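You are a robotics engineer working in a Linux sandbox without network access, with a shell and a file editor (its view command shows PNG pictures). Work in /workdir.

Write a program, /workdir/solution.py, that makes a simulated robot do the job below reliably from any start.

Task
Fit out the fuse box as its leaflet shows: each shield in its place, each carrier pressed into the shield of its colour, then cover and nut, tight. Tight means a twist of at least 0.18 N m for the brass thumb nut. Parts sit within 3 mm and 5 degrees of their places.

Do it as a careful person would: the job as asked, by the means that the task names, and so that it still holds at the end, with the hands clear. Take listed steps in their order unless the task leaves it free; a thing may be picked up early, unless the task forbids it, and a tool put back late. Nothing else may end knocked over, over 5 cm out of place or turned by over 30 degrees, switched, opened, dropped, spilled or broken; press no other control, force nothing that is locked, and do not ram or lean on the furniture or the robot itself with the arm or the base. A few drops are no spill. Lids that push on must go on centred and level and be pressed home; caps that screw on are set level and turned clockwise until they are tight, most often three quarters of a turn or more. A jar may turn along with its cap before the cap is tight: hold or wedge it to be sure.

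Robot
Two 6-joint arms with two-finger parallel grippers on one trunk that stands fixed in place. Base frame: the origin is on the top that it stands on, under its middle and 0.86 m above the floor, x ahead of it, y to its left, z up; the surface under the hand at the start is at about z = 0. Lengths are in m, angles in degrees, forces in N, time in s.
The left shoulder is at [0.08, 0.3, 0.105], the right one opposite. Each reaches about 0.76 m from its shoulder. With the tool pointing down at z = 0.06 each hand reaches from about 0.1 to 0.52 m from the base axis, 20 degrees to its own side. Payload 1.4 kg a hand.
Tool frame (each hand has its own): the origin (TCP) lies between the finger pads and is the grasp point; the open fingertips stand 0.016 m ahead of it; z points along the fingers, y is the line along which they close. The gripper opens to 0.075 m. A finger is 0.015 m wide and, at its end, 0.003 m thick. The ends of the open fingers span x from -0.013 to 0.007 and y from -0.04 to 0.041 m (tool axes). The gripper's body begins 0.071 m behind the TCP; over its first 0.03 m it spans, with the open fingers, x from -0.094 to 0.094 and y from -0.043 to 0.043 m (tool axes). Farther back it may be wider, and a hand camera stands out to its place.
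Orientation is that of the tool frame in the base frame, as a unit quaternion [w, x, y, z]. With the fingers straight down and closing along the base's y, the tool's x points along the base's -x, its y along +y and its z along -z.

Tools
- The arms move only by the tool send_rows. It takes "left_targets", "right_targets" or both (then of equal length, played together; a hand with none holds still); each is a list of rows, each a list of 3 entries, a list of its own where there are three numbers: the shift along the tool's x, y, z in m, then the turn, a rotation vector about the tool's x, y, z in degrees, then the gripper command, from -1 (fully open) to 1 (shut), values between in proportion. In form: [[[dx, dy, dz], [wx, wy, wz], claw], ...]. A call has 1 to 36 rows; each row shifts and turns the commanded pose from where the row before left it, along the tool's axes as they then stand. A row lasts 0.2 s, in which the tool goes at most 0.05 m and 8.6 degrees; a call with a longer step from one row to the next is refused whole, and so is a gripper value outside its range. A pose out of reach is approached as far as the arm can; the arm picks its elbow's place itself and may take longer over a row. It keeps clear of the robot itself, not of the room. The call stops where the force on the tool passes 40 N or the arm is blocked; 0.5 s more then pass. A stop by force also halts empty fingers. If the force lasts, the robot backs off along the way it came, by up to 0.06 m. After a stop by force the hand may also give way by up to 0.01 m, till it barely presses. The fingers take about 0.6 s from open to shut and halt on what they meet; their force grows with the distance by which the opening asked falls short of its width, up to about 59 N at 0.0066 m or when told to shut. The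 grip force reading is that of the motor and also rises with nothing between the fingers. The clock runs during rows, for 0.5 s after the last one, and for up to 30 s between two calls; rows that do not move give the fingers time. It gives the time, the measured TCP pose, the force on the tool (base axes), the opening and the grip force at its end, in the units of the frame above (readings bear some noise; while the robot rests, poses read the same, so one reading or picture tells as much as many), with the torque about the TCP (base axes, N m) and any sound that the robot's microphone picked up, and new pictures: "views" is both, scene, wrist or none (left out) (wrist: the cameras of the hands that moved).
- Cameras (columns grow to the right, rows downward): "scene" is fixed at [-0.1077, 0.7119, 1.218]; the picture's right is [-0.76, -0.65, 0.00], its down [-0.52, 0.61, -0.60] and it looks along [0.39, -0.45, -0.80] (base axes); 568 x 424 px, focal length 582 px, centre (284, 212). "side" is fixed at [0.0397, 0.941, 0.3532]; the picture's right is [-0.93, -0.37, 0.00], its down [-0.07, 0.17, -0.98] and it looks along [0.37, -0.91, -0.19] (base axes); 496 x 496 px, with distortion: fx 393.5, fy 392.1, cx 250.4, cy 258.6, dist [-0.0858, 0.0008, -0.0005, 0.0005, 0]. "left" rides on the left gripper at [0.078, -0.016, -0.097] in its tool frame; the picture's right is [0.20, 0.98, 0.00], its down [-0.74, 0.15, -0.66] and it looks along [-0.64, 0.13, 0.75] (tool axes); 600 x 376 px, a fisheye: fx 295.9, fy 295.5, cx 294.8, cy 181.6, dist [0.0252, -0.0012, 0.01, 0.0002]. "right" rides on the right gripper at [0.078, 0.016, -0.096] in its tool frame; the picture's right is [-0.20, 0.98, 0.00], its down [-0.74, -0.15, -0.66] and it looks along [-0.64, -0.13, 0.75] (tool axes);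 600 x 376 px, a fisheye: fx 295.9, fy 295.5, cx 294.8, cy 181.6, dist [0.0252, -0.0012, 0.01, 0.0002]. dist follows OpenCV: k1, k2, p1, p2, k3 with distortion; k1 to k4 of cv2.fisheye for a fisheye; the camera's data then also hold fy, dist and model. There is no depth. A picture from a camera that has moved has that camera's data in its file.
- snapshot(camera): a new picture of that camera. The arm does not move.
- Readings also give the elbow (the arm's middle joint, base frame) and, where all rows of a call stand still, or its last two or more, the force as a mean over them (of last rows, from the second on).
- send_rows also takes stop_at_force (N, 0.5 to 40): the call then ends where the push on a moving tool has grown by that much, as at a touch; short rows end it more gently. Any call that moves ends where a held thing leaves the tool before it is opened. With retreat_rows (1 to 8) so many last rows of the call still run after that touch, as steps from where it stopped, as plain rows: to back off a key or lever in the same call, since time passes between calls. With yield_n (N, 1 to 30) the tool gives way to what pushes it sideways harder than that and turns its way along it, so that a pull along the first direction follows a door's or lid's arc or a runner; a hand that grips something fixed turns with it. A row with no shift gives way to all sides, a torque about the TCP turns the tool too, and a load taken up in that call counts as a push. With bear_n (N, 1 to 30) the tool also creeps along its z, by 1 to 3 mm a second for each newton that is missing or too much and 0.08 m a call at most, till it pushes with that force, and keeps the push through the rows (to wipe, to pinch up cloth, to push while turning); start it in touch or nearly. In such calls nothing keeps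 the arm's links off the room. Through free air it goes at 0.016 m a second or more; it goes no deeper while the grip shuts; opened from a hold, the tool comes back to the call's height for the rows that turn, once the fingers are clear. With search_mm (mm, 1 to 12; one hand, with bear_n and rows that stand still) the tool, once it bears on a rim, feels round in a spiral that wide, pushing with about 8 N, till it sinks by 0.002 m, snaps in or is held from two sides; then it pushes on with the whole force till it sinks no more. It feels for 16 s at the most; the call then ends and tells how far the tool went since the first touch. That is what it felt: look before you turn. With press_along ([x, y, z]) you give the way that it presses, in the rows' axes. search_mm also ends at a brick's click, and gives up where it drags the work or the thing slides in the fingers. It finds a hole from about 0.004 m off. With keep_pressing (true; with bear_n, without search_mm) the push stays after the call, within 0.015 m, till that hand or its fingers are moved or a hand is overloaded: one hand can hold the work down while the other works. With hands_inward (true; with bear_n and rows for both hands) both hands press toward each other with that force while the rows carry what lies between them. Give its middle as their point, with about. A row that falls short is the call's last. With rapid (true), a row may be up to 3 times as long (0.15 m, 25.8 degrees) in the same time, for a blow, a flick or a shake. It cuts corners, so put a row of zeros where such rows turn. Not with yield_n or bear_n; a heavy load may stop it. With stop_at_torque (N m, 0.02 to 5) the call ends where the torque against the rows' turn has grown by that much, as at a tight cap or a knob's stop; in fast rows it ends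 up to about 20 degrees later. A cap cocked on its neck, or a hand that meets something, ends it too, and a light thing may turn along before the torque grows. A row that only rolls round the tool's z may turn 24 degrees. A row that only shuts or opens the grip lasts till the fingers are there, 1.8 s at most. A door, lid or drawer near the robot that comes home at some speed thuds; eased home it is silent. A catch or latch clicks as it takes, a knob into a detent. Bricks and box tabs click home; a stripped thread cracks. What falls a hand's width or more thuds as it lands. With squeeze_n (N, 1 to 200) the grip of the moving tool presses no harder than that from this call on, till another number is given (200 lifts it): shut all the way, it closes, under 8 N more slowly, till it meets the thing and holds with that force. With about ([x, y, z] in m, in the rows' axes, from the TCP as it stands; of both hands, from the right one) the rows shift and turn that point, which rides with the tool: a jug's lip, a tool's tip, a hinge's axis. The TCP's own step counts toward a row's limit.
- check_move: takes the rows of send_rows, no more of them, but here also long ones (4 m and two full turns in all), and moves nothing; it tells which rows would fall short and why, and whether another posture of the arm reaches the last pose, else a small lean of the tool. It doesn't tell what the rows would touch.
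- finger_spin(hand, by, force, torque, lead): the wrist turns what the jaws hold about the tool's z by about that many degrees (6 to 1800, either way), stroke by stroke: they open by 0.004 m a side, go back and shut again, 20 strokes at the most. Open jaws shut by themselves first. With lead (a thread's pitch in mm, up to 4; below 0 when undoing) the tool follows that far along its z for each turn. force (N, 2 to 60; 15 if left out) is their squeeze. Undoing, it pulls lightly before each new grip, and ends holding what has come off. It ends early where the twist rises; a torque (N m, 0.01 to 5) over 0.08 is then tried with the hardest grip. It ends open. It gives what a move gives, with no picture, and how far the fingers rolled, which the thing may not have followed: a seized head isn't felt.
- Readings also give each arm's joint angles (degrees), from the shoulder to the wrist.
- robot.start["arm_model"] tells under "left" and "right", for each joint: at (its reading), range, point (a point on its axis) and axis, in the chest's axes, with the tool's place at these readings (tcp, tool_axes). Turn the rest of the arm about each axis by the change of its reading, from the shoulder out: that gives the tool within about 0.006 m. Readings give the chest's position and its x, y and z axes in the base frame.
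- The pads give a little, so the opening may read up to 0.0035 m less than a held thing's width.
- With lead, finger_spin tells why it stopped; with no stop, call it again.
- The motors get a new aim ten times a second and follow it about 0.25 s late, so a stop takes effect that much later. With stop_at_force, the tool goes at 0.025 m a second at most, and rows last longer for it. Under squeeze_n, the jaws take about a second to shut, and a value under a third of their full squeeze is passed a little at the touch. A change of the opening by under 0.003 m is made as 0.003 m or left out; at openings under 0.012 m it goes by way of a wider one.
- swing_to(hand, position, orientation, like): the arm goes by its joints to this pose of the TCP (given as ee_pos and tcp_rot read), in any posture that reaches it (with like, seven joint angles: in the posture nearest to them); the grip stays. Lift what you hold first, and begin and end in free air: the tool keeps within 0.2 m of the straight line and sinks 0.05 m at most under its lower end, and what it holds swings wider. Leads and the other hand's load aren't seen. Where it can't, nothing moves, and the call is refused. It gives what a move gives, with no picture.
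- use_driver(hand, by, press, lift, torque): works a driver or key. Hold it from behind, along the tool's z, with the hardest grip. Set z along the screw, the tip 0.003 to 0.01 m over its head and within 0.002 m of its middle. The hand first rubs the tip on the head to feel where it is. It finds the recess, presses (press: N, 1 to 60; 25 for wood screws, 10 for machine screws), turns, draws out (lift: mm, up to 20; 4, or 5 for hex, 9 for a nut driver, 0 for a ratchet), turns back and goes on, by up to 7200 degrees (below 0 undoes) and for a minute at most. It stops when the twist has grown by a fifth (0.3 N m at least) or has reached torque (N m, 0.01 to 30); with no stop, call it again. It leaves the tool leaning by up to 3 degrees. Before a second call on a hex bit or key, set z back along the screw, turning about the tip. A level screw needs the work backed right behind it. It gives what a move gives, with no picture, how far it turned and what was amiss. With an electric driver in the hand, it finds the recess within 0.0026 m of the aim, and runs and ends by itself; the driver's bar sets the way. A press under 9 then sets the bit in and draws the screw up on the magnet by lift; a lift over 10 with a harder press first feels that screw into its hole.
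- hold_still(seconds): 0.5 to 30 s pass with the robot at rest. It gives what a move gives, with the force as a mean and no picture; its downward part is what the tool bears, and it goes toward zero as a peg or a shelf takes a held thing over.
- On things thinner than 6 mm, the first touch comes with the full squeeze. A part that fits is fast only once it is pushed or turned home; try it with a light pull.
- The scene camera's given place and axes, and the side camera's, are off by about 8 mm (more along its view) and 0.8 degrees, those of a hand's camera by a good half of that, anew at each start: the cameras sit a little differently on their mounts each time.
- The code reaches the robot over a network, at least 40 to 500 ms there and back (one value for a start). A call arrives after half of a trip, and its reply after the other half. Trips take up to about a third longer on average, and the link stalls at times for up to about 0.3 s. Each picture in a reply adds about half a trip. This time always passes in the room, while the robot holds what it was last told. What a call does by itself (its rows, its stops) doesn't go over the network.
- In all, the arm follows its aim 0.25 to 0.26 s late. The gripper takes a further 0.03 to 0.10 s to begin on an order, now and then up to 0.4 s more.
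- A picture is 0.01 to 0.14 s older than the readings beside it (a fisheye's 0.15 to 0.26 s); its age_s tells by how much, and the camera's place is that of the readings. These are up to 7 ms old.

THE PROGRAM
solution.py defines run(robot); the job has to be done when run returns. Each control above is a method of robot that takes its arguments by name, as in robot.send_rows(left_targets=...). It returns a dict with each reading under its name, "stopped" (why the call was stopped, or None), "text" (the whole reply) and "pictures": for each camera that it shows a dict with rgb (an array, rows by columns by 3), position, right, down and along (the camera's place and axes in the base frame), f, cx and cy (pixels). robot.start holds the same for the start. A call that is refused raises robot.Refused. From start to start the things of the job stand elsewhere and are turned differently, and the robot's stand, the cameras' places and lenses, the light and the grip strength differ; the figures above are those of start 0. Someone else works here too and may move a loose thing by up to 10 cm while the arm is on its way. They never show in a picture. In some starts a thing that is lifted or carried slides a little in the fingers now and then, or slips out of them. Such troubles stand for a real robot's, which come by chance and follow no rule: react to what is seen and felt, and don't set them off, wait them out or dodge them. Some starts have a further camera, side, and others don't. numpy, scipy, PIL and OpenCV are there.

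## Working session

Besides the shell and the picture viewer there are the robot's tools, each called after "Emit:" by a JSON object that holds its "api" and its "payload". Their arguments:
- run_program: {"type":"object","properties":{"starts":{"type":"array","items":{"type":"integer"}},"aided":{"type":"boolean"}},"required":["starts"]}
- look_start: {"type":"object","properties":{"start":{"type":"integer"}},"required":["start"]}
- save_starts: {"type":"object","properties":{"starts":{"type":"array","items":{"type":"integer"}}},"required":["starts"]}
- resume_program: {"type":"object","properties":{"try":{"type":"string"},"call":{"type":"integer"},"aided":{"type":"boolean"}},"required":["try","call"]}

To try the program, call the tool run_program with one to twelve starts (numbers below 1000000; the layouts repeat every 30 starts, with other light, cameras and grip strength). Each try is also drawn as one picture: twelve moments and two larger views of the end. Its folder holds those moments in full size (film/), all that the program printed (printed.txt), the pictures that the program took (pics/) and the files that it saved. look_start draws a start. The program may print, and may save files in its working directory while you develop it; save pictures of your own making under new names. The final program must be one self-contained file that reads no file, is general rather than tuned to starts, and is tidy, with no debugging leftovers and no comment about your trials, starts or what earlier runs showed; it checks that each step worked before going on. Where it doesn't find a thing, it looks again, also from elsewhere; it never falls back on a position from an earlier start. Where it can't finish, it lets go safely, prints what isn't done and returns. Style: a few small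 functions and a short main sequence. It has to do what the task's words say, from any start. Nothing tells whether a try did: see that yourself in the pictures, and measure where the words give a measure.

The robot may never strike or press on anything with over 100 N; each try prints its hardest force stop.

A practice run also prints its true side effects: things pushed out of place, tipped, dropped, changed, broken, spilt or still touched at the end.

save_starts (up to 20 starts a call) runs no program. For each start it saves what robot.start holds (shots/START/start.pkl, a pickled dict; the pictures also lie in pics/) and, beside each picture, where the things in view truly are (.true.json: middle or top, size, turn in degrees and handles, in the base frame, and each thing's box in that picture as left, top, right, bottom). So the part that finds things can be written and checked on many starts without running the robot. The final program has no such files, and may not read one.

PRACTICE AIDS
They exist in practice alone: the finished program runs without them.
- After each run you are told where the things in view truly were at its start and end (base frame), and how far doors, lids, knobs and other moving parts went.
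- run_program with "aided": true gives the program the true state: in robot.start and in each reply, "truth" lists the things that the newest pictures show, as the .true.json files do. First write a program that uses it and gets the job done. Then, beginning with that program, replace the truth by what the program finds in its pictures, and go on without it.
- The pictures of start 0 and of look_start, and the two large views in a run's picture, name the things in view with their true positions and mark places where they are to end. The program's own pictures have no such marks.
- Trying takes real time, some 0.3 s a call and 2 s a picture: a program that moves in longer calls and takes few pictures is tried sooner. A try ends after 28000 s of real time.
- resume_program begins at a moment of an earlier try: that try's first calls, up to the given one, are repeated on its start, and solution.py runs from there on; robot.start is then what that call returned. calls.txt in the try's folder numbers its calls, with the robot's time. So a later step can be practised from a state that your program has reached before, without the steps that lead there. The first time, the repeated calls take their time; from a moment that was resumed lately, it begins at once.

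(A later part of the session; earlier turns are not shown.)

```bash
cd /workdir/dev; cat src/d_arm.py src/e_survey.py
```

```text
# ---------------------------------------------------------------- the arms

LEANS = range(0, 45, 4)


def camera_pose(picture):
    axes = np.transpose([picture["right"], picture["down"], picture["along"]])
    return shift(*1000 * np.array(picture["position"])) @ turn(*Rotation.from_matrix(axes).as_rotvec(degrees=True))


def rounded(poses):
    """The poses as the robot will reach them, for it takes each row's shift in tenths of a mm."""
    return list(accumulate(poses, lambda pose, goal: pose @ twist(between(pose, goal).round(1))))


class Arm:
    """One arm. Its methods take and give true poses, which the calibration relates to the read ones."""

    def __init__(self, robot, side):
        self.robot, self.side = robot, side
        model, chest = robot.start["arm_model"][side], np.array(robot.start["chest position"])
        self.joints = [k for k, (low, high) in enumerate(model["range"]) if low < high]
        self.zero, self.limits, self.axes, points = (np.array(model[key])[self.joints]
                                                     for key in ("at", "range", "axis", "point"))
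        self.limits += (1.5, -1.5)
        self.limits[2, 0] = 20
        self.axes /= norm(self.axes, axis=1)[:, None]
        self.points = 1000 * (points + chest)
        axes = Rotation.from_matrix(np.transpose(model["tool_axes"])).as_rotvec(degrees=True)
        self.zero_pose = shift(*1000 * (model["tcp"] + chest)) @ turn(*axes)
        self.error = np.zeros(11)       # six joint offsets, sag of shoulder and elbow, turn of the camera
        self.note(robot.start)
        self.command, self.opening = self.read, OPEN
        self.mount = inv(self.read) @ camera_pose(robot.start["pictures"][side])
        self.goal = self.pose()
        self.wait_at(370 if side == "left" else -250)
        self.load = self.grasp = self.source = None     # the thing held, its pose in the tool's frame, where it stood

    def note(self, reply):
        position, (w, x, y, z) = reply[self.side + "_ee_pos"], reply[self.side + "_tcp_rot"]
        self.read = shift(*1000 * np.array(position)) @ turn(*Rotation.from_quat([x, y, z, w]).as_rotvec(degrees=True))
        self.angles = self.solve(self.read, np.array(reply[self.side + "_joint angles"])[self.joints])
        self.width = 1000 * reply[self.side + "_grip_width"]
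        self.force = np.array(reply[self.side + "_contact_force"])
        return reply

    def chain(self, angles):
        """The tool's pose at these joint angles, and each joint's axis and place."""
        pose, axes, points = np.eye(4), [], []
        for axis, point, angle in zip(self.axes, self.points, angles - self.zero):
            axes.append(pose[:3, :3] @ axis)
            points.append(apply(pose, point))
            pose = pose @ shift(*point) @ turn(*axis * angle) @ shift(*-point)
        return pose @ self.zero_pose, np.array(axes), np.array(points)

    def solve(self, goal, angles):
        """The joint angles for a pose, whatever their limits; nan where it is too far away."""
        for _ in range(30):
            pose, axes, points = self.chain(angles)
            gap = (between(pose, goal).reshape(2, 3) @ pose[:3, :3].T).ravel()
            if norm(gap) < 0.01:
                return angles
            change = np.hstack([np.radians(np.cross(axes, pose[:3, 3] - points)), axes]).T
            step = np.linalg.solve(change.T @ change + 1e-3 * np.eye(6), change.T @ gap)
            angles = angles + step * min(1, 20 / abs(step).max())
        return np.full(6, np.nan)

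    def allows(self, angles):
        return bool(np.all((self.limits[:, 0] < angles) & (angles < self.limits[:, 1])))

    def offsets(self, angles):
        points = self.chain(angles)[2]
        levers = norm(points[3, :2] - points[1:3, :2], axis=1) / 400
        return self.error[:6] + np.r_[0, self.error[6:8] * levers, 0, 0, 0]

    def pose(self, angles=None):
        """The tool's true pose."""
        angles = self.angles if angles is None else angles
        return self.chain(angles + self.offsets(angles))[0]

    def aim(self, goal):
        """The joint readings that put the tool truly at the goal."""
        angles = self.solve(goal, self.zero)
        return angles if np.isnan(angles[0]) else angles - self.offsets(angles - self.error[:6])

    def reaches(self, *goals):
        return all(self.allows(self.aim(goal)) for goal in goals)

    def plan(self, goals, pace):
        """The commanded pose after each row of a straight path through the goals; None if out of reach."""
        poses, angles = [self.command], self.angles
        for goal in map(self.aim, goals):
            if not self.allows(goal):
                return None
            start = poses[-1]
            step = between(start, self.chain(goal)[0])
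            count = int(max(norm(step[:3]) / pace, norm(step[3:]) / 8)) + 1
            for share in np.linspace(0, 1, count + 1)[1:]:
                poses.append(start @ twist(share * step))
                angles = self.solve(poses[-1], angles)
                if not self.allows(angles):
                    return None
            poses.append(poses[-1])
        return poses

    def rows(self, poses):
        steps = [between(a, b) for a, b in zip(poses, poses[1:])]
        rows = [[(step[:3] / 1000).tolist(), step[3:].tolist(), 1 - 2 * self.opening / OPEN] for step in steps]
        return {self.side + "_targets": rows}

    def commands(self, goals):
        return [self.command] + [self.chain(self.aim(goal))[0] for goal in goals]

    def clears(self, goals):
        """Whether the hand could pass through the goals without meeting the robot itself."""
        return self.reaches(*goals) and "fall short" not in self.robot.check_move(**self.rows(self.commands(goals)))["text"]

    def send(self, poses, **options):
        poses = rounded(poses)
        for first in range(0, len(poses) - 1, 36):
            reply = self.note(self.robot.send_rows(**self.rows(poses[first:first + 37]), **options))
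            reply["stopped"] = reply["stopped"] or ("out of reach" if "out of reach" in reply["text"] else None)
            if reply["stopped"]:
                note('STOPPED', self.side, reply["stopped"][:100], self.width, self.force)  # DEV
                break
        self.command = self.read if reply["stopped"] or "bear_n" in options else poses[-1]
        if self.load and self.width < self.load.shape.girth(self.grasp) - 4:
            lost, self.load = self.load, None
            lost.pose = self.pose() @ self.grasp
            raise Amiss(f"the {lost} is no longer in the {self.side} hand", lost)
        return reply

    def renew_command(self):
        """Rows count from the commanded pose, which is known only roughly after a touch; this sets it anew."""
        x, y, z, w = Rotation.from_matrix(self.command[:3, :3]).as_quat()
        position = (self.command[:3, 3] / 1000).tolist()
        with suppress(self.robot.Refused):
            self.note(self.robot.swing_to(hand=self.side, position=position, orientation=[w, x, y, z]))
        self.goal = self.pose()

    def follow(self, goals, **options):
        """One row to each of the goals."""
        self.goal = goals[-1]
        return self.send(self.commands(goals), **options)

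    def steer(self, goal):
        """Goes on to a nearby goal, and makes up for some of what the joints' friction left of the last one."""
        step = 0.6 * between(self.pose(), self.goal) + between(self.goal, goal)
        shares = np.linspace(0, 1, int(norm(step) / 7) + 2)
        self.send([self.command @ twist(share * step) for share in shares])
        self.goal = goal
        note('      gap', (goal - self.pose())[:3, 3])  # DEV

    def slide(self, *offsets, **options):
        """One row to each of the offsets, which count from the commanded pose along the table's axes."""
        return self.send([self.command] + [shift(*offset) @ self.command for offset in offsets], **options)

    def press(self, force, rows=4, **options):
        return self.slide(*np.zeros((rows, 3)), bear_n=force, press_along=(-self.pose()[2, :3]).tolist(), **options)

    def grip(self, opening, **options):
        self.opening = opening
        return self.send([self.command] * 3, **options)

    def rise(self, height):
        self.slide(*[(0, 0, up) for up in height * np.array([0.12, 0.3, 0.6, 1])])
        self.renew_command()

    def raised(self, pose, lean, height):
        """The pose lifted till all that hangs below is at that height, and leant outward to spare the wrist."""
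        points = FINGER[:4] if self.load is None else apply(self.grasp, self.load.shape.corners())
        middle = apply(pose, points).mean(0)
        out = middle - self.points[0]
        axis = np.array([out[1], -out[0], 0]) / norm(out[:2])
        pose = shift(*middle) @ turn(*lean * axis) @ shift(*-middle) @ pose
        return shift(z=max(0, height - apply(pose, np.vstack([points, PALM]))[:, 2].min())) @ pose

    def travel(self, goal, height=CLEAR, exact=True):
        """Goes up, across at a safe height and down to the goal, or to a leant pose there if not exact."""
        middle = shift(300, 0.5 * self.points[0, 1], height) @ pointing_down()
        leans = sorted(product(LEANS, LEANS), key=lambda pair: (pair[0] != pair[1], sum(pair)))
        for detour, (first, last) in product(([], [middle]), leans):
            path = [self.raised(self.pose(), first, height), *(self.raised(pose, last, height) for pose in (*detour, goal))]
            path += [goal] * exact
            poses = self.plan(path, 35)
            if poses is not None:
                if self.send(poses)["stopped"]:
                    raise Amiss(f"the {self.side} arm was stopped on its way")
                self.goal = path[-1]
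                return
        raise Stuck(f"the {self.side} hand finds no way to {np.round(goal[:3, 3])}")

    def wait_at(self, y):
        """Sets where the hand waits while the other one works: at that y, with the arm folded up high."""
        swing = np.degrees(np.arcsin((y - self.points[0, 1]) / 185)) * self.axes[0, 2]
        self.parking = self.chain(np.array([swing, -28, 83, 79, 90, 0]))[0]

    def park(self):
        if norm(between(self.pose(), self.parking)[:3]) > 50:
            self.travel(self.parking, exact=False)

    def camera(self, angles):
        return self.pose(angles) @ shift(z=TIP) @ turn(*self.error[8:]) @ shift(z=-TIP) @ self.mount

    def shot(self):
        return self.send([self.command] * 2, views="wrist")["pictures"][self.side], self.angles

    def look(self, shot=None):
        """A view through the hand's camera, without the gripper's own parts."""
        picture, angles = shot or self.shot()
        view = View(picture, self.camera(angles))
        view.free[-45:] = 0
        view.fingers = [(self.pose(angles), (FINGER + (0, self.width / 2, 0)) * (1, k, 1)) for k in (-1, 1)]
        if self.load is None:
            view.mask_fingers()
        return view

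    def find_fingers(self, shots):
        """Corrects the camera's place on the hand from the fingers' outline in the mean of the pictures."""
        view = View({**shots[0][0], "rgb": np.mean([picture["rgb"] for picture, _ in shots], 0)}, self.mount)
        fingers, doubt = fingers_shape(self.width), (8, 8, 8, 0.4, 0.4, 0.4)
        starts = [view.sweep(fingers, [shift(*depth * self.mount[:3, 2])], 39)[0] for depth in range(-28, 29, 4)]
        best = max((view.fit(fingers, start, doubt) for start in starts), key=lambda fit: fit.score)
        self.mount = inv(view.fit(fingers, best.pose, doubt).pose) @ self.mount


# ---------------------------------------------------------------- finding the things

# Where each hand first looks from: x, y, z, yaw, tilt.
LOOKOUTS = {
    "left": [(400, 220, 130, 0, 0), (300, 190, 160, 0, 0), (225, 200, 160, -10, 0), (270, 170, 135, -90, 0),
             (300, 30, 125, -90, 10), (290, 20, 130, -20, 0), (280, 280, 135, -80, 0)],
    "right": [(370, -205, 130, 0, 0), (340, -160, 125, -80, 0), (220, -160, 125, -60, 0), (175, -190, 125, 10, 0),
              (290, -190, 120, 90, 5), (300, -90, 125, 90, 15), (260, 50, 130, 85, 22), (260, 20, 130, 45, 15),
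              (270, -200, 130, 10, 0)]}
ARM_DOUBT = np.array([0.7, 1.5, 1.5, 2.5, 2.5, 2.5, 1, 1, 0.3, 0.3, 0.3])
ROUGH = (12, 12, 12, 3, 3, 6)       # how far a thing may lie from its guess, before the calibration
FINE = (5, 5, 1.5, 0.5, 0.5, 5)     # and after it

Sighting = namedtuple("Sighting", "shape colour fit")


class Thing:
    def __init__(self, shape, colour, pose):
        self.shape, self.colour, self.pose = shape, colour, pose
        self.parts = {}                         # what has been fitted to it, and in which seat
        self.astray, self.tried = False, []     # whether it has been lost, and the tool's poses that failed to take it

    def __str__(self):
        return f"{self.colour} {self.shape.name}".strip()

    def whole(self):
        """Its shape with all its parts."""
        shape = self.shape
        for part, seat in self.parts.items():
            shape = shape.joined(part.shape, seat[:3, 3])
        return shape


def measure(view, shape, guess, doubt, span):
    """A sighting of such a thing near the guess, or None."""
    fit = view.fit(shape, guess, doubt, span, (-4, -2, 0, 2, 4))
    fit = view.fit(shape, fit.pose, doubt)
    if fit.score > 0.45 and fit.count > 0.35 * len(shape.edges) and (shape is not NUT or view.shows_nut(fit.pose)):
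        return Sighting(shape, view.colour(shape, fit.pose) if shape in (SHIELD, CARRIER) else "", fit)
    return None


def sightings(view, kinds, doubt):
    """The things of these shapes and floors in a view; of two that claim the same spot, the better fit stays."""
    found = [seen for shape, floor in kinds for guess in view.candidates(shape, floor)
             if (seen := measure(view, shape, guess, doubt, 18 if shape.large else 5))]
    spots = [view.project(seen.fit.pose, np.array([0, 0, seen.shape.size[2]])) for seen in found]
    return [seen for seen, spot in zip(found, spots) if not any(
        other.fit.score > seen.fit.score and (norm(spot - at) < 12 or seen.shape.large and seen.shape is other.shape)
        for other, at in zip(found, spots))]


def gather(records):
    """Groups the sightings by thing; each record is an arm, its joint angles, the view and a sighting."""
    groups = {}
    for arm, angles, view, seen in sorted(records, key=lambda record: -record[3].fit.score):
        relative = inv(view.pose) @ seen.fit.pose
        pose = arm.camera(angles) @ relative
        near = (thing for thing in groups if thing.shape is seen.shape
                and apart(thing.pose, pose) < (70 if seen.shape.large else 30))
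        thing = next(near, Thing(seen.shape, seen.colour, flat(*pose[:2, 3], seen.shape.floors[0], heading(pose))))
        groups.setdefault(thing, []).append((arm, tuple(angles), relative, seen))
    for thing, group in groups.items():
        colours = [seen.colour for *_, seen in group]
        thing.colour = max(colours, key=lambda colour: colours.count(colour) * (1 if colour == "white" else 2))
    return groups


def calibrate(arms, groups):
    """Solves for the arms' errors and the things' places, given that all things stand upright."""
    terms = []
    for thing, group in groups.items():
        for arm, angles, relative, seen in group:
            ray = np.r_[inv(relative)[:3, 3], 0, 0, 0]
            spread = (inv(2 * seen.fit.firmness + 1e-4 * np.eye(6)) + np.outer(ray, ray) * 0.007 ** 2
                      + np.diag([1.2, 1.2, 1.2, 0.3, 0.3, 0.3]) ** 2)
            terms.append((thing, (arm, angles), relative, inv(np.linalg.cholesky(spread))))

    def misfits(unknowns):
        errors = unknowns[:22].reshape(2, 11)
        arms[0].error, arms[1].error = errors
        for thing, (x, y, yaw) in zip(groups, unknowns[22:].reshape(-1, 3)):
            thing.pose = flat(x, y, thing.shape.floors[0], yaw)
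        cameras = {(arm, angles): arm.camera(np.array(angles)) for arm, angles in {term[1] for term in terms}}
        gaps = [weight @ between(thing.pose, cameras[shot] @ relative) for thing, shot, relative, weight in terms]
        return np.r_[np.ravel([gap / (1 + gap @ gap / 8) ** 0.35 for gap in gaps]), (errors / ARM_DOUBT).ravel()]

    places = np.ravel([[*thing.pose[:2, 3], heading(thing.pose)] for thing in groups])
    misfits(least_squares(misfits, np.r_[arms[0].error, arms[1].error, places], ftol=1e-3, max_nfev=15).x)


def is_wanted(thing, others):
    """Whether the leaflet has room for one more such thing, and none of the others stands in its place."""
    count = max(1, [colour for colour, _ in WAYS].count(thing.colour))
    return sum(str(other) == str(thing) for other in others) < count and not any(
        within(*(inv(other.pose) @ thing.pose)[:2, 3], *other.shape.size[:2]) for other in others)


def survey(arms):
    """Looks the table over with both hands, calibrates them on what they see, and returns the things."""
    shots = []
    for arm in arms:
        for x, y, z, yaw, tilt in LOOKOUTS[arm.side]:
            arm.travel(shift(x, y, z) @ pointing_down(yaw, tilt), exact=False)
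            shots.append((arm, arm.shot()))
        arm.find_fingers([shot for taker, shot in shots if taker is arm])
    groups = gather([(arm, shot[1], view, seen) for arm, shot in shots for view in [arm.look(shot)]
                     for seen in sightings(view, [(shape, shape.floors[0]) for shape in SHAPES], ROUGH)])
    calibrate(arms, groups)
    groups = gather([(arm, shot[1], view, seen) for arm, shot in shots for view in [arm.look(shot)] for thing in groups
                     if norm(thing.pose[:3, 3] - view.pose[:3, 3]) < 320
                     and (seen := measure(view, thing.shape, thing.pose, ROUGH, 6))])
    evidence = {thing: sum(seen.fit.score - 0.47 for *_, seen in group) for thing, group in groups.items()}
    things = []
    for thing in sorted(groups, key=evidence.get, reverse=True):
        if evidence[thing] > 0.25 and is_wanted(thing, things):
            things.append(thing)
        else: note('dropped', thing, thing.pose[:3, 3], '%.2f' % evidence[thing])  # DEV
    calibrate(arms, {thing: groups[thing] for thing in things})
    for thing in things: note('found', thing, thing.pose[:3, 3], '%.0f %.2f' % (heading(thing.pose), evidence[thing]))  # DEV
    return things
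```

```bash
cd /workdir/dev; cat src/f_steps.py
```

```text
# ---------------------------------------------------------------- taking and setting down

Grip = namedtuple("Grip", "depth margin squeeze")
GRIPS = {SHIELD: Grip(6.5, 7, 25), CARRIER: Grip(15, 7, 50), COVER: Grip(22, 16, 20), NUT: Grip(9, 10.5, 35)}
SLIDES = [twist((x, 0, z, 0, pitch, 0)) for x, z, pitch in product((-4, 0, 4), (0, 4, 8), (-12, -6, 0, 6, 12))]
HELD = (2, 0.3, 2, 0.2, 1.5, 0.2)   # how far a held thing may lie from its guess
LOOSE = (5, 5, 3, 1.2, 1.2, 5)      # and one that stands loosely on its blades
NEAR = (3, 3, 1.5, 0.7, 0.7, 2)     # and one that was measured before
KNOWN = (0.5, 1, 0.5, 0.3, 0.3, 0.5)    # and one that was measured from nearly the same posture


def facing(arm, shape, pose):
    """The round nut's pose turned as suits the arm; any other thing's as it is."""
    return flat(*pose[:3, 3], {"left": -90, "right": 165}[arm.side]) if shape is NUT else pose


def holding(arm, shape, *places):
    """The tool's pose on such a thing, with the least tilt that reaches all the places; else None."""
    tilts, spare = range(0, 16, 2), 0
    if arm.side == "right" and shape is CARRIER:    # the last way takes the wrist near to its limit
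        tilts, spare = range(0, 28, 2), 4
    if arm.side == "right" and shape is NUT:        # it lies near the shoulder, so the hand leans away from that
        tilts = range(-15, 16, 5)
    depth = GRIPS[shape].depth
    for roll, tilt in product((0, 6, 12) if shape is COVER else [0], tilts):
        grips = [shift(z=shape.size[2] - depth) @ turn(x=roll) @ pointing_down(180 * (arm.side == "right"), tried)
                 @ shift(z=-TIP) for tried in (tilt, tilt - spare)]
        if all(arm.reaches(shift(z=up) @ level(facing(arm, shape, place)) @ grip)
               for place, up, grip in product(places, (0, max(34, depth + 20)), grips)):
            return grips[0]
    return None


def squared(grasp):
    """A thing's pose in the tool's frame once the fingers have centred and squared it."""
    askew = np.cross(grasp[:3, :3] @ np.round(grasp[1, :3]), (0, 1, 0))
    return shift(grasp[0, 3], 0, grasp[2, 3]) @ turn(*np.degrees(askew)) @ shift(*-grasp[:3, 3]) @ grasp


class Bench:
    """The two arms, what is known of the things, and the handling that all steps share."""

    def __init__(self, robot):
        self.arms = self.left, self.right = Arm(robot, "left"), Arm(robot, "right")
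        self.things, self.spots, self.claimed = [], [], []
        self.base = self.room = None

    def look_round(self):
        self.things = survey(self.arms)
        self.spots = [thing.pose for thing in self.things if thing.shape is SHIELD]
        self.right.wait_at(np.clip(min((spot[1, 3] for spot in self.spots), default=0) - 200, -320, -250))
        self.base = self.claim(BASE)
        self.room = room_boxes(self.things)

    def claim(self, shape, colour=""):
        """Such a thing that no step has had yet, the one nearest to the left shoulder."""
        free = [thing for thing in self.things
                if (thing.shape, thing.colour) == (shape, colour) and thing not in self.claimed]
        if not free:
            free = [Thing(shape, colour, shift(280, 200 if shape in (BASE, COVER) else -150))]
            self.find(free[0])
            self.things += free
        self.claimed.append(min(free, key=lambda thing: apart(thing.pose, shift(*self.left.points[0]))))
        return self.claimed[-1]

    def outlooks(self, near):
        """Yields a view from over that pose, then from each lookout, nearest first, then from beside each."""
        lookouts = sorted(((arm, lookout) for arm in self.arms for lookout in LOOKOUTS[arm.side]),
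                          key=lambda pair: apart(shift(*pair[1][:2]), near))
        arm = self.nearer(near)
        poses = [(arm, flat(*near[:2, 3], 135, -50 if arm is self.left else 10) @ pointing_down())]
        poses += [(arm, shift(x + 30 * k, y, z + 15 * k) @ pointing_down(yaw - 20 * k, tilt))
                  for k in (0, 1) for arm, (x, y, z, yaw, tilt) in lookouts]
        return self.views(poses)

    def nearer(self, pose):
        return self.left if pose[1, 3] > -50 else self.right

    def views(self, poses):
        """Yields a view from each of the arms' poses that there is a way to."""
        for arm, pose in poses:
            arm.opening = arm.opening if arm.load else OPEN
            with suppress(Stuck):
                self.go(arm, pose, exact=False)
                yield self.look(arm)

    def find(self, thing):
        """Looks for a thing that is not where it was."""
        if self.base and thing in self.base.parts:
            thing = self.base
        if thing.shape in (SHIELD, CARRIER):
            return find_astray(self, thing)
        kinds = [(thing.whole(), floor) for floor in thing.shape.floors]
        for view in self.outlooks(thing.pose):
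            found = [seen.fit.pose for seen in sightings(view, kinds, FINE) if self.could_be(thing, seen)]
            note('find', thing, [p[:3, 3] for p in found])  # DEV
            if found:
                thing.pose = level(min(found, key=lambda pose: apart(pose, thing.pose)))
                for part, seat in thing.parts.items():
                    part.pose = thing.pose @ seat
                return
        raise Stuck(f"the {thing} is nowhere to be seen")

    def could_be(self, thing, seen):
        """Whether a sighting is good, and stands on something."""
        pose = seen.fit.pose
        return seen.fit.score > 0.5 and (
            thing.shape is BASE or (pose[2, 3] > 20) == within(*between(self.base.pose, pose)[:2], 122, 66))

    def go(self, arm, pose, exact=True):
        """Parks the other arm, and takes this one to the pose."""
        for other in self.arms:
            if other is not arm:
                other.park()
        arm.travel(pose, exact=exact)

    def others(self, thing):
        return [other for other in self.things if other is not thing and other not in thing.parts]

    def around(self, thing):
        return [(other.shape, other.pose) for other in self.others(thing) if apart(other.pose, thing.pose) < 170]

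    def free_spots(self, thing):
        return [spot for spot in self.spots if all(apart(spot, other.pose) > 45 for other in self.others(thing))]

    def is_crowded(self, pose):
        """Whether the left hand would meet the waiting right one there."""
        return pose[1, 3] < self.right.parking[1, 3] + 175

    def refit(self, view, thing, doubt, span=0, least=0.4):
        """Measures a thing anew where it is expected to stand."""
        view.blockers = self.around(thing)
        guess = level(thing.pose) if slant(thing.pose) < 4 else thing.pose
        fit = view.fit(thing.whole(), guess, doubt, span, (-2, 0, 2))
        note('   ', thing, '%.2f' % fit.score, fit.count, between(thing.pose, fit.pose))  # DEV
        show(view, thing.whole(), fit.pose)  # DEV
        if fit.score >= least:
            thing.pose = fit.pose
        elif fit.count > 30 or doubt is not KNOWN:      # what is known and hidden stays as it was
            raise Amiss(f"the {thing} is not where it should be", thing)

    def look(self, arm):
        """A view through the hand's camera; it also tells how a held thing lies in the fingers now."""
        view, thing = arm.look(), arm.load
        if thing:
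            thing.pose = arm.pose() @ squared(arm.grasp)
            view.blockers = self.around(thing)
            fits = [view.fit(thing.shape, thing.pose, HELD, 8)]
            fits += [view.fit(thing.shape, arm.pose() @ slide @ squared(arm.grasp), HELD) for slide in SLIDES]
            fit = max(fits, key=lambda fit: fit.score + 0.15 * (fit is fits[0]))
            note('    held', thing, '%.2f' % fit.score, 'SLID' * (fit is not fits[0]), between(thing.pose, fit.pose))  # DEV
            show(view, thing.shape, fit.pose)  # DEV
            thing.pose, arm.grasp = fit.pose, inv(arm.pose()) @ fit.pose
            view.blockers = [(thing.shape, thing.pose)]
            view.mask_fingers()
        return view

    def take(self, arm, thing, place):
        """Grips the thing in a way that also reaches the place."""
        grip = holding(arm, thing.shape, thing.pose, place)
        if grip is None:
            raise Stuck(f"the {thing} is out of reach")
        thing.pose = facing(arm, thing.shape, thing.pose)
        self.seize(arm, thing, grip)

    def seize(self, arm, thing, grip):
        """Comes down round the thing, and shuts the fingers with the tool at the grip's pose on it."""
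        (depth, margin, squeeze), width = GRIPS[thing.shape], thing.shape.girth(inv(grip))

        def over(height):
            tool = stance(thing.pose) @ grip
            return shift(*height * ((0, 0, 1) - tool[2, 1] * tool[:3, 1])) @ tool

        note('take', thing, arm.side, 'tilt %.0f' % slant(over(0) @ pointing_down()), thing.pose[:3, 3])  # DEV
        arm.opening = width + margin
        self.go(arm, over(depth + 18))
        for span, least, heights in (12, 0.4, (depth + 12, depth + 7)), (5, 0.33, (depth + 3, depth / 2, 0)):
            self.refit(self.look(arm), thing, LOOSE if thing.shape is CARRIER else FINE, span, least)
            for height in heights:
                arm.steer(over(height))
                if (arm.pose() - arm.goal)[2, 3] > 6:
                    arm.rise(25)
                    raise Amiss(f"something is in the way to the {thing}", thing)
        arm.grip(0, squeeze_n=squeeze)
        note('   width %.1f' % arm.width)  # DEV
        if abs(arm.width + 0.6 - width) > 3.5:
            arm.grip(width + margin)
            raise Amiss(f"the fingers did not close well on the {thing}", thing)
        arm.load, arm.grasp, arm.source = thing, inv(arm.pose()) @ thing.pose, stance(thing.pose)

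    def line_up(self, arm, anchor, seat, rim, doubt=NEAR):
        """Brings the held thing straight over its seat on the anchor, to just above the rim that it has to pass."""
        above, thing = level(anchor.pose) @ seat @ shift(z=rim + 18) @ inv(arm.grasp), arm.load
        if not arm.reaches(above):
            self.set_down(arm, arm.source)
            raise Amiss(f"the {thing} has slid in the fingers", thing)
        arm.rise(30)
        self.go(arm, above)
        for span, least, heights in (12, 0.42, (13, 8)), (5, 0.3, (4.5, 2)):
            self.refit(self.look(arm), anchor, doubt, span, least)
            note('   rel', between(anchor.pose @ seat, arm.load.pose), true_rel(arm.load, anchor, seat))  # DEV
            for height in heights:
                self.lower(arm, anchor.pose @ seat, rim + height)

    def lower(self, arm, place, height):
        arm.steer(place @ shift(z=height) @ inv(arm.grasp))

    def height(self, arm, place):
        note('   down', between(place, arm.pose() @ arm.grasp), arm.force, sounds())  # DEV
        return between(place, arm.pose() @ arm.grasp)[2]

    def check_sunk(self, arm, place, height):
        """Raises Amiss unless the held thing has come down to that height over its place."""
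        if self.height(arm, place) > height or arm.force[2] > 18:
            raise Amiss(f"the {arm.load} is caught on an edge")

    def settle(self, arm, place, aside, height):
        """Sets the held thing on the deck; while it rests above that height, on a rib, it is tried to either side."""
        for attempt, side in enumerate((0, 1, -1, 0)):
            tried = place @ shift(*np.multiply(side, aside))
            if attempt:
                arm.rise(9)
                self.lower(arm, tried, 6)
            self.lower(arm, tried, 0)
            arm.press(3)
            if self.height(arm, place) < height:
                break
        self.check_sunk(arm, place, 2.8)
        self.let_go(arm)

    def let_go(self, arm):
        thing, arm.load = arm.load, None
        thing.pose = arm.pose() @ arm.grasp
        arm.grip(thing.shape.girth(arm.grasp) + GRIPS[thing.shape].margin)
        arm.rise(25)

    def set_down(self, arm, place):
        """Sets the held thing on a bare place."""
        arm.rise(30)
        self.go(arm, shift(z=28) @ place @ inv(arm.grasp))
        self.look(arm)
        for height in (22, 16, 10, 4):
            arm.steer(shift(z=height) @ place @ inv(arm.grasp))
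        arm.press(2)
        self.let_go(arm)

    def plug(self, arm, shield):
        """Puts the held carrier's blades into the shield."""
        seat = shift(x=0.5 if arm is self.left else -0.5)       # they enter best a little away from the camera
        self.line_up(arm, shield, seat, 12)
        self.lower(arm, shield.pose @ seat, 3)
        self.check_sunk(arm, shield.pose, 7)

    def last_way(self):
        """The last way's shield and its seat."""
        return max(self.base.parts.items(), key=lambda pair: pair[1][0, 3])

    def pass_on(self, thing):
        """The right hand leaves the thing within the left one's reach: a carrier in the last way, else in the tray."""
        arm = self.right
        if thing.shape is CARRIER:
            shield, seat = self.last_way()
            if not arm.load:
                self.take(arm, thing, shield.pose)
            self.plug(arm, shield)
            if thing.colour != shield.colour:       # only the way's own colour meets its clip
                self.lower(arm, shield.pose, SEATED + 2)
            self.let_go(arm)
            shield.pose = self.base.pose @ seat     # back to the left hand's measure of it
            thing.pose = shield.pose @ shift(z=CLIPPED if thing.colour == shield.colour else SEATED)
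            return
        spots = [facing(arm, thing.shape, spot) for spot in self.free_spots(thing)
                 if not self.is_crowded(spot) and all(holding(hand, thing.shape, spot) is not None for hand in self.arms)]
        if not spots:
            raise Stuck(f"there is no free spot to hand the {thing} over")
        spot = min(spots, key=lambda spot: spot[0, 3])
        if not arm.load:
            self.take(arm, thing, spot)
        self.set_down(arm, spot)

    def fetch(self, thing, place):
        """Gets the thing into the left hand."""
        if thing.astray:
            pick_up(self, thing, place)
        if not self.left.load:
            if self.right.load or self.is_crowded(thing.pose) or holding(self.left, thing.shape, thing.pose, place) is None:
                self.pass_on(thing)
            self.take(self.left, thing, place)

    def persist(self, step, *things):
        """Runs a step till it works, and looks again for whatever goes missing in it."""
        lost, troubles = None, []
        while len(troubles) < 12 and max(map(troubles.count, troubles), default=0) < 5:
            try:
                if self.left.load and self.left.load.shape in (COVER, NUT):     # these need a fresh look and grip
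                    self.set_down(self.left, self.left.source)
                if lost:
                    self.find(lost)
                    lost = None
                return step(self, *things)
            except Amiss as trouble:
                print(f"Trying again: {trouble}.")
                note('AMISS', trouble)  # DEV
                lost = trouble.lost or lost
                troubles.append(str(trouble))
        raise Stuck(f"the {things[0]} would not go into its place")

    def withdraw(self):
        for arm in self.arms:
            try:
                if arm.load:
                    self.set_down(arm, arm.source)
                arm.park()
            except (Amiss, Stuck, arm.robot.Refused) as trouble:
                print(f"While withdrawing: {trouble}.")
```

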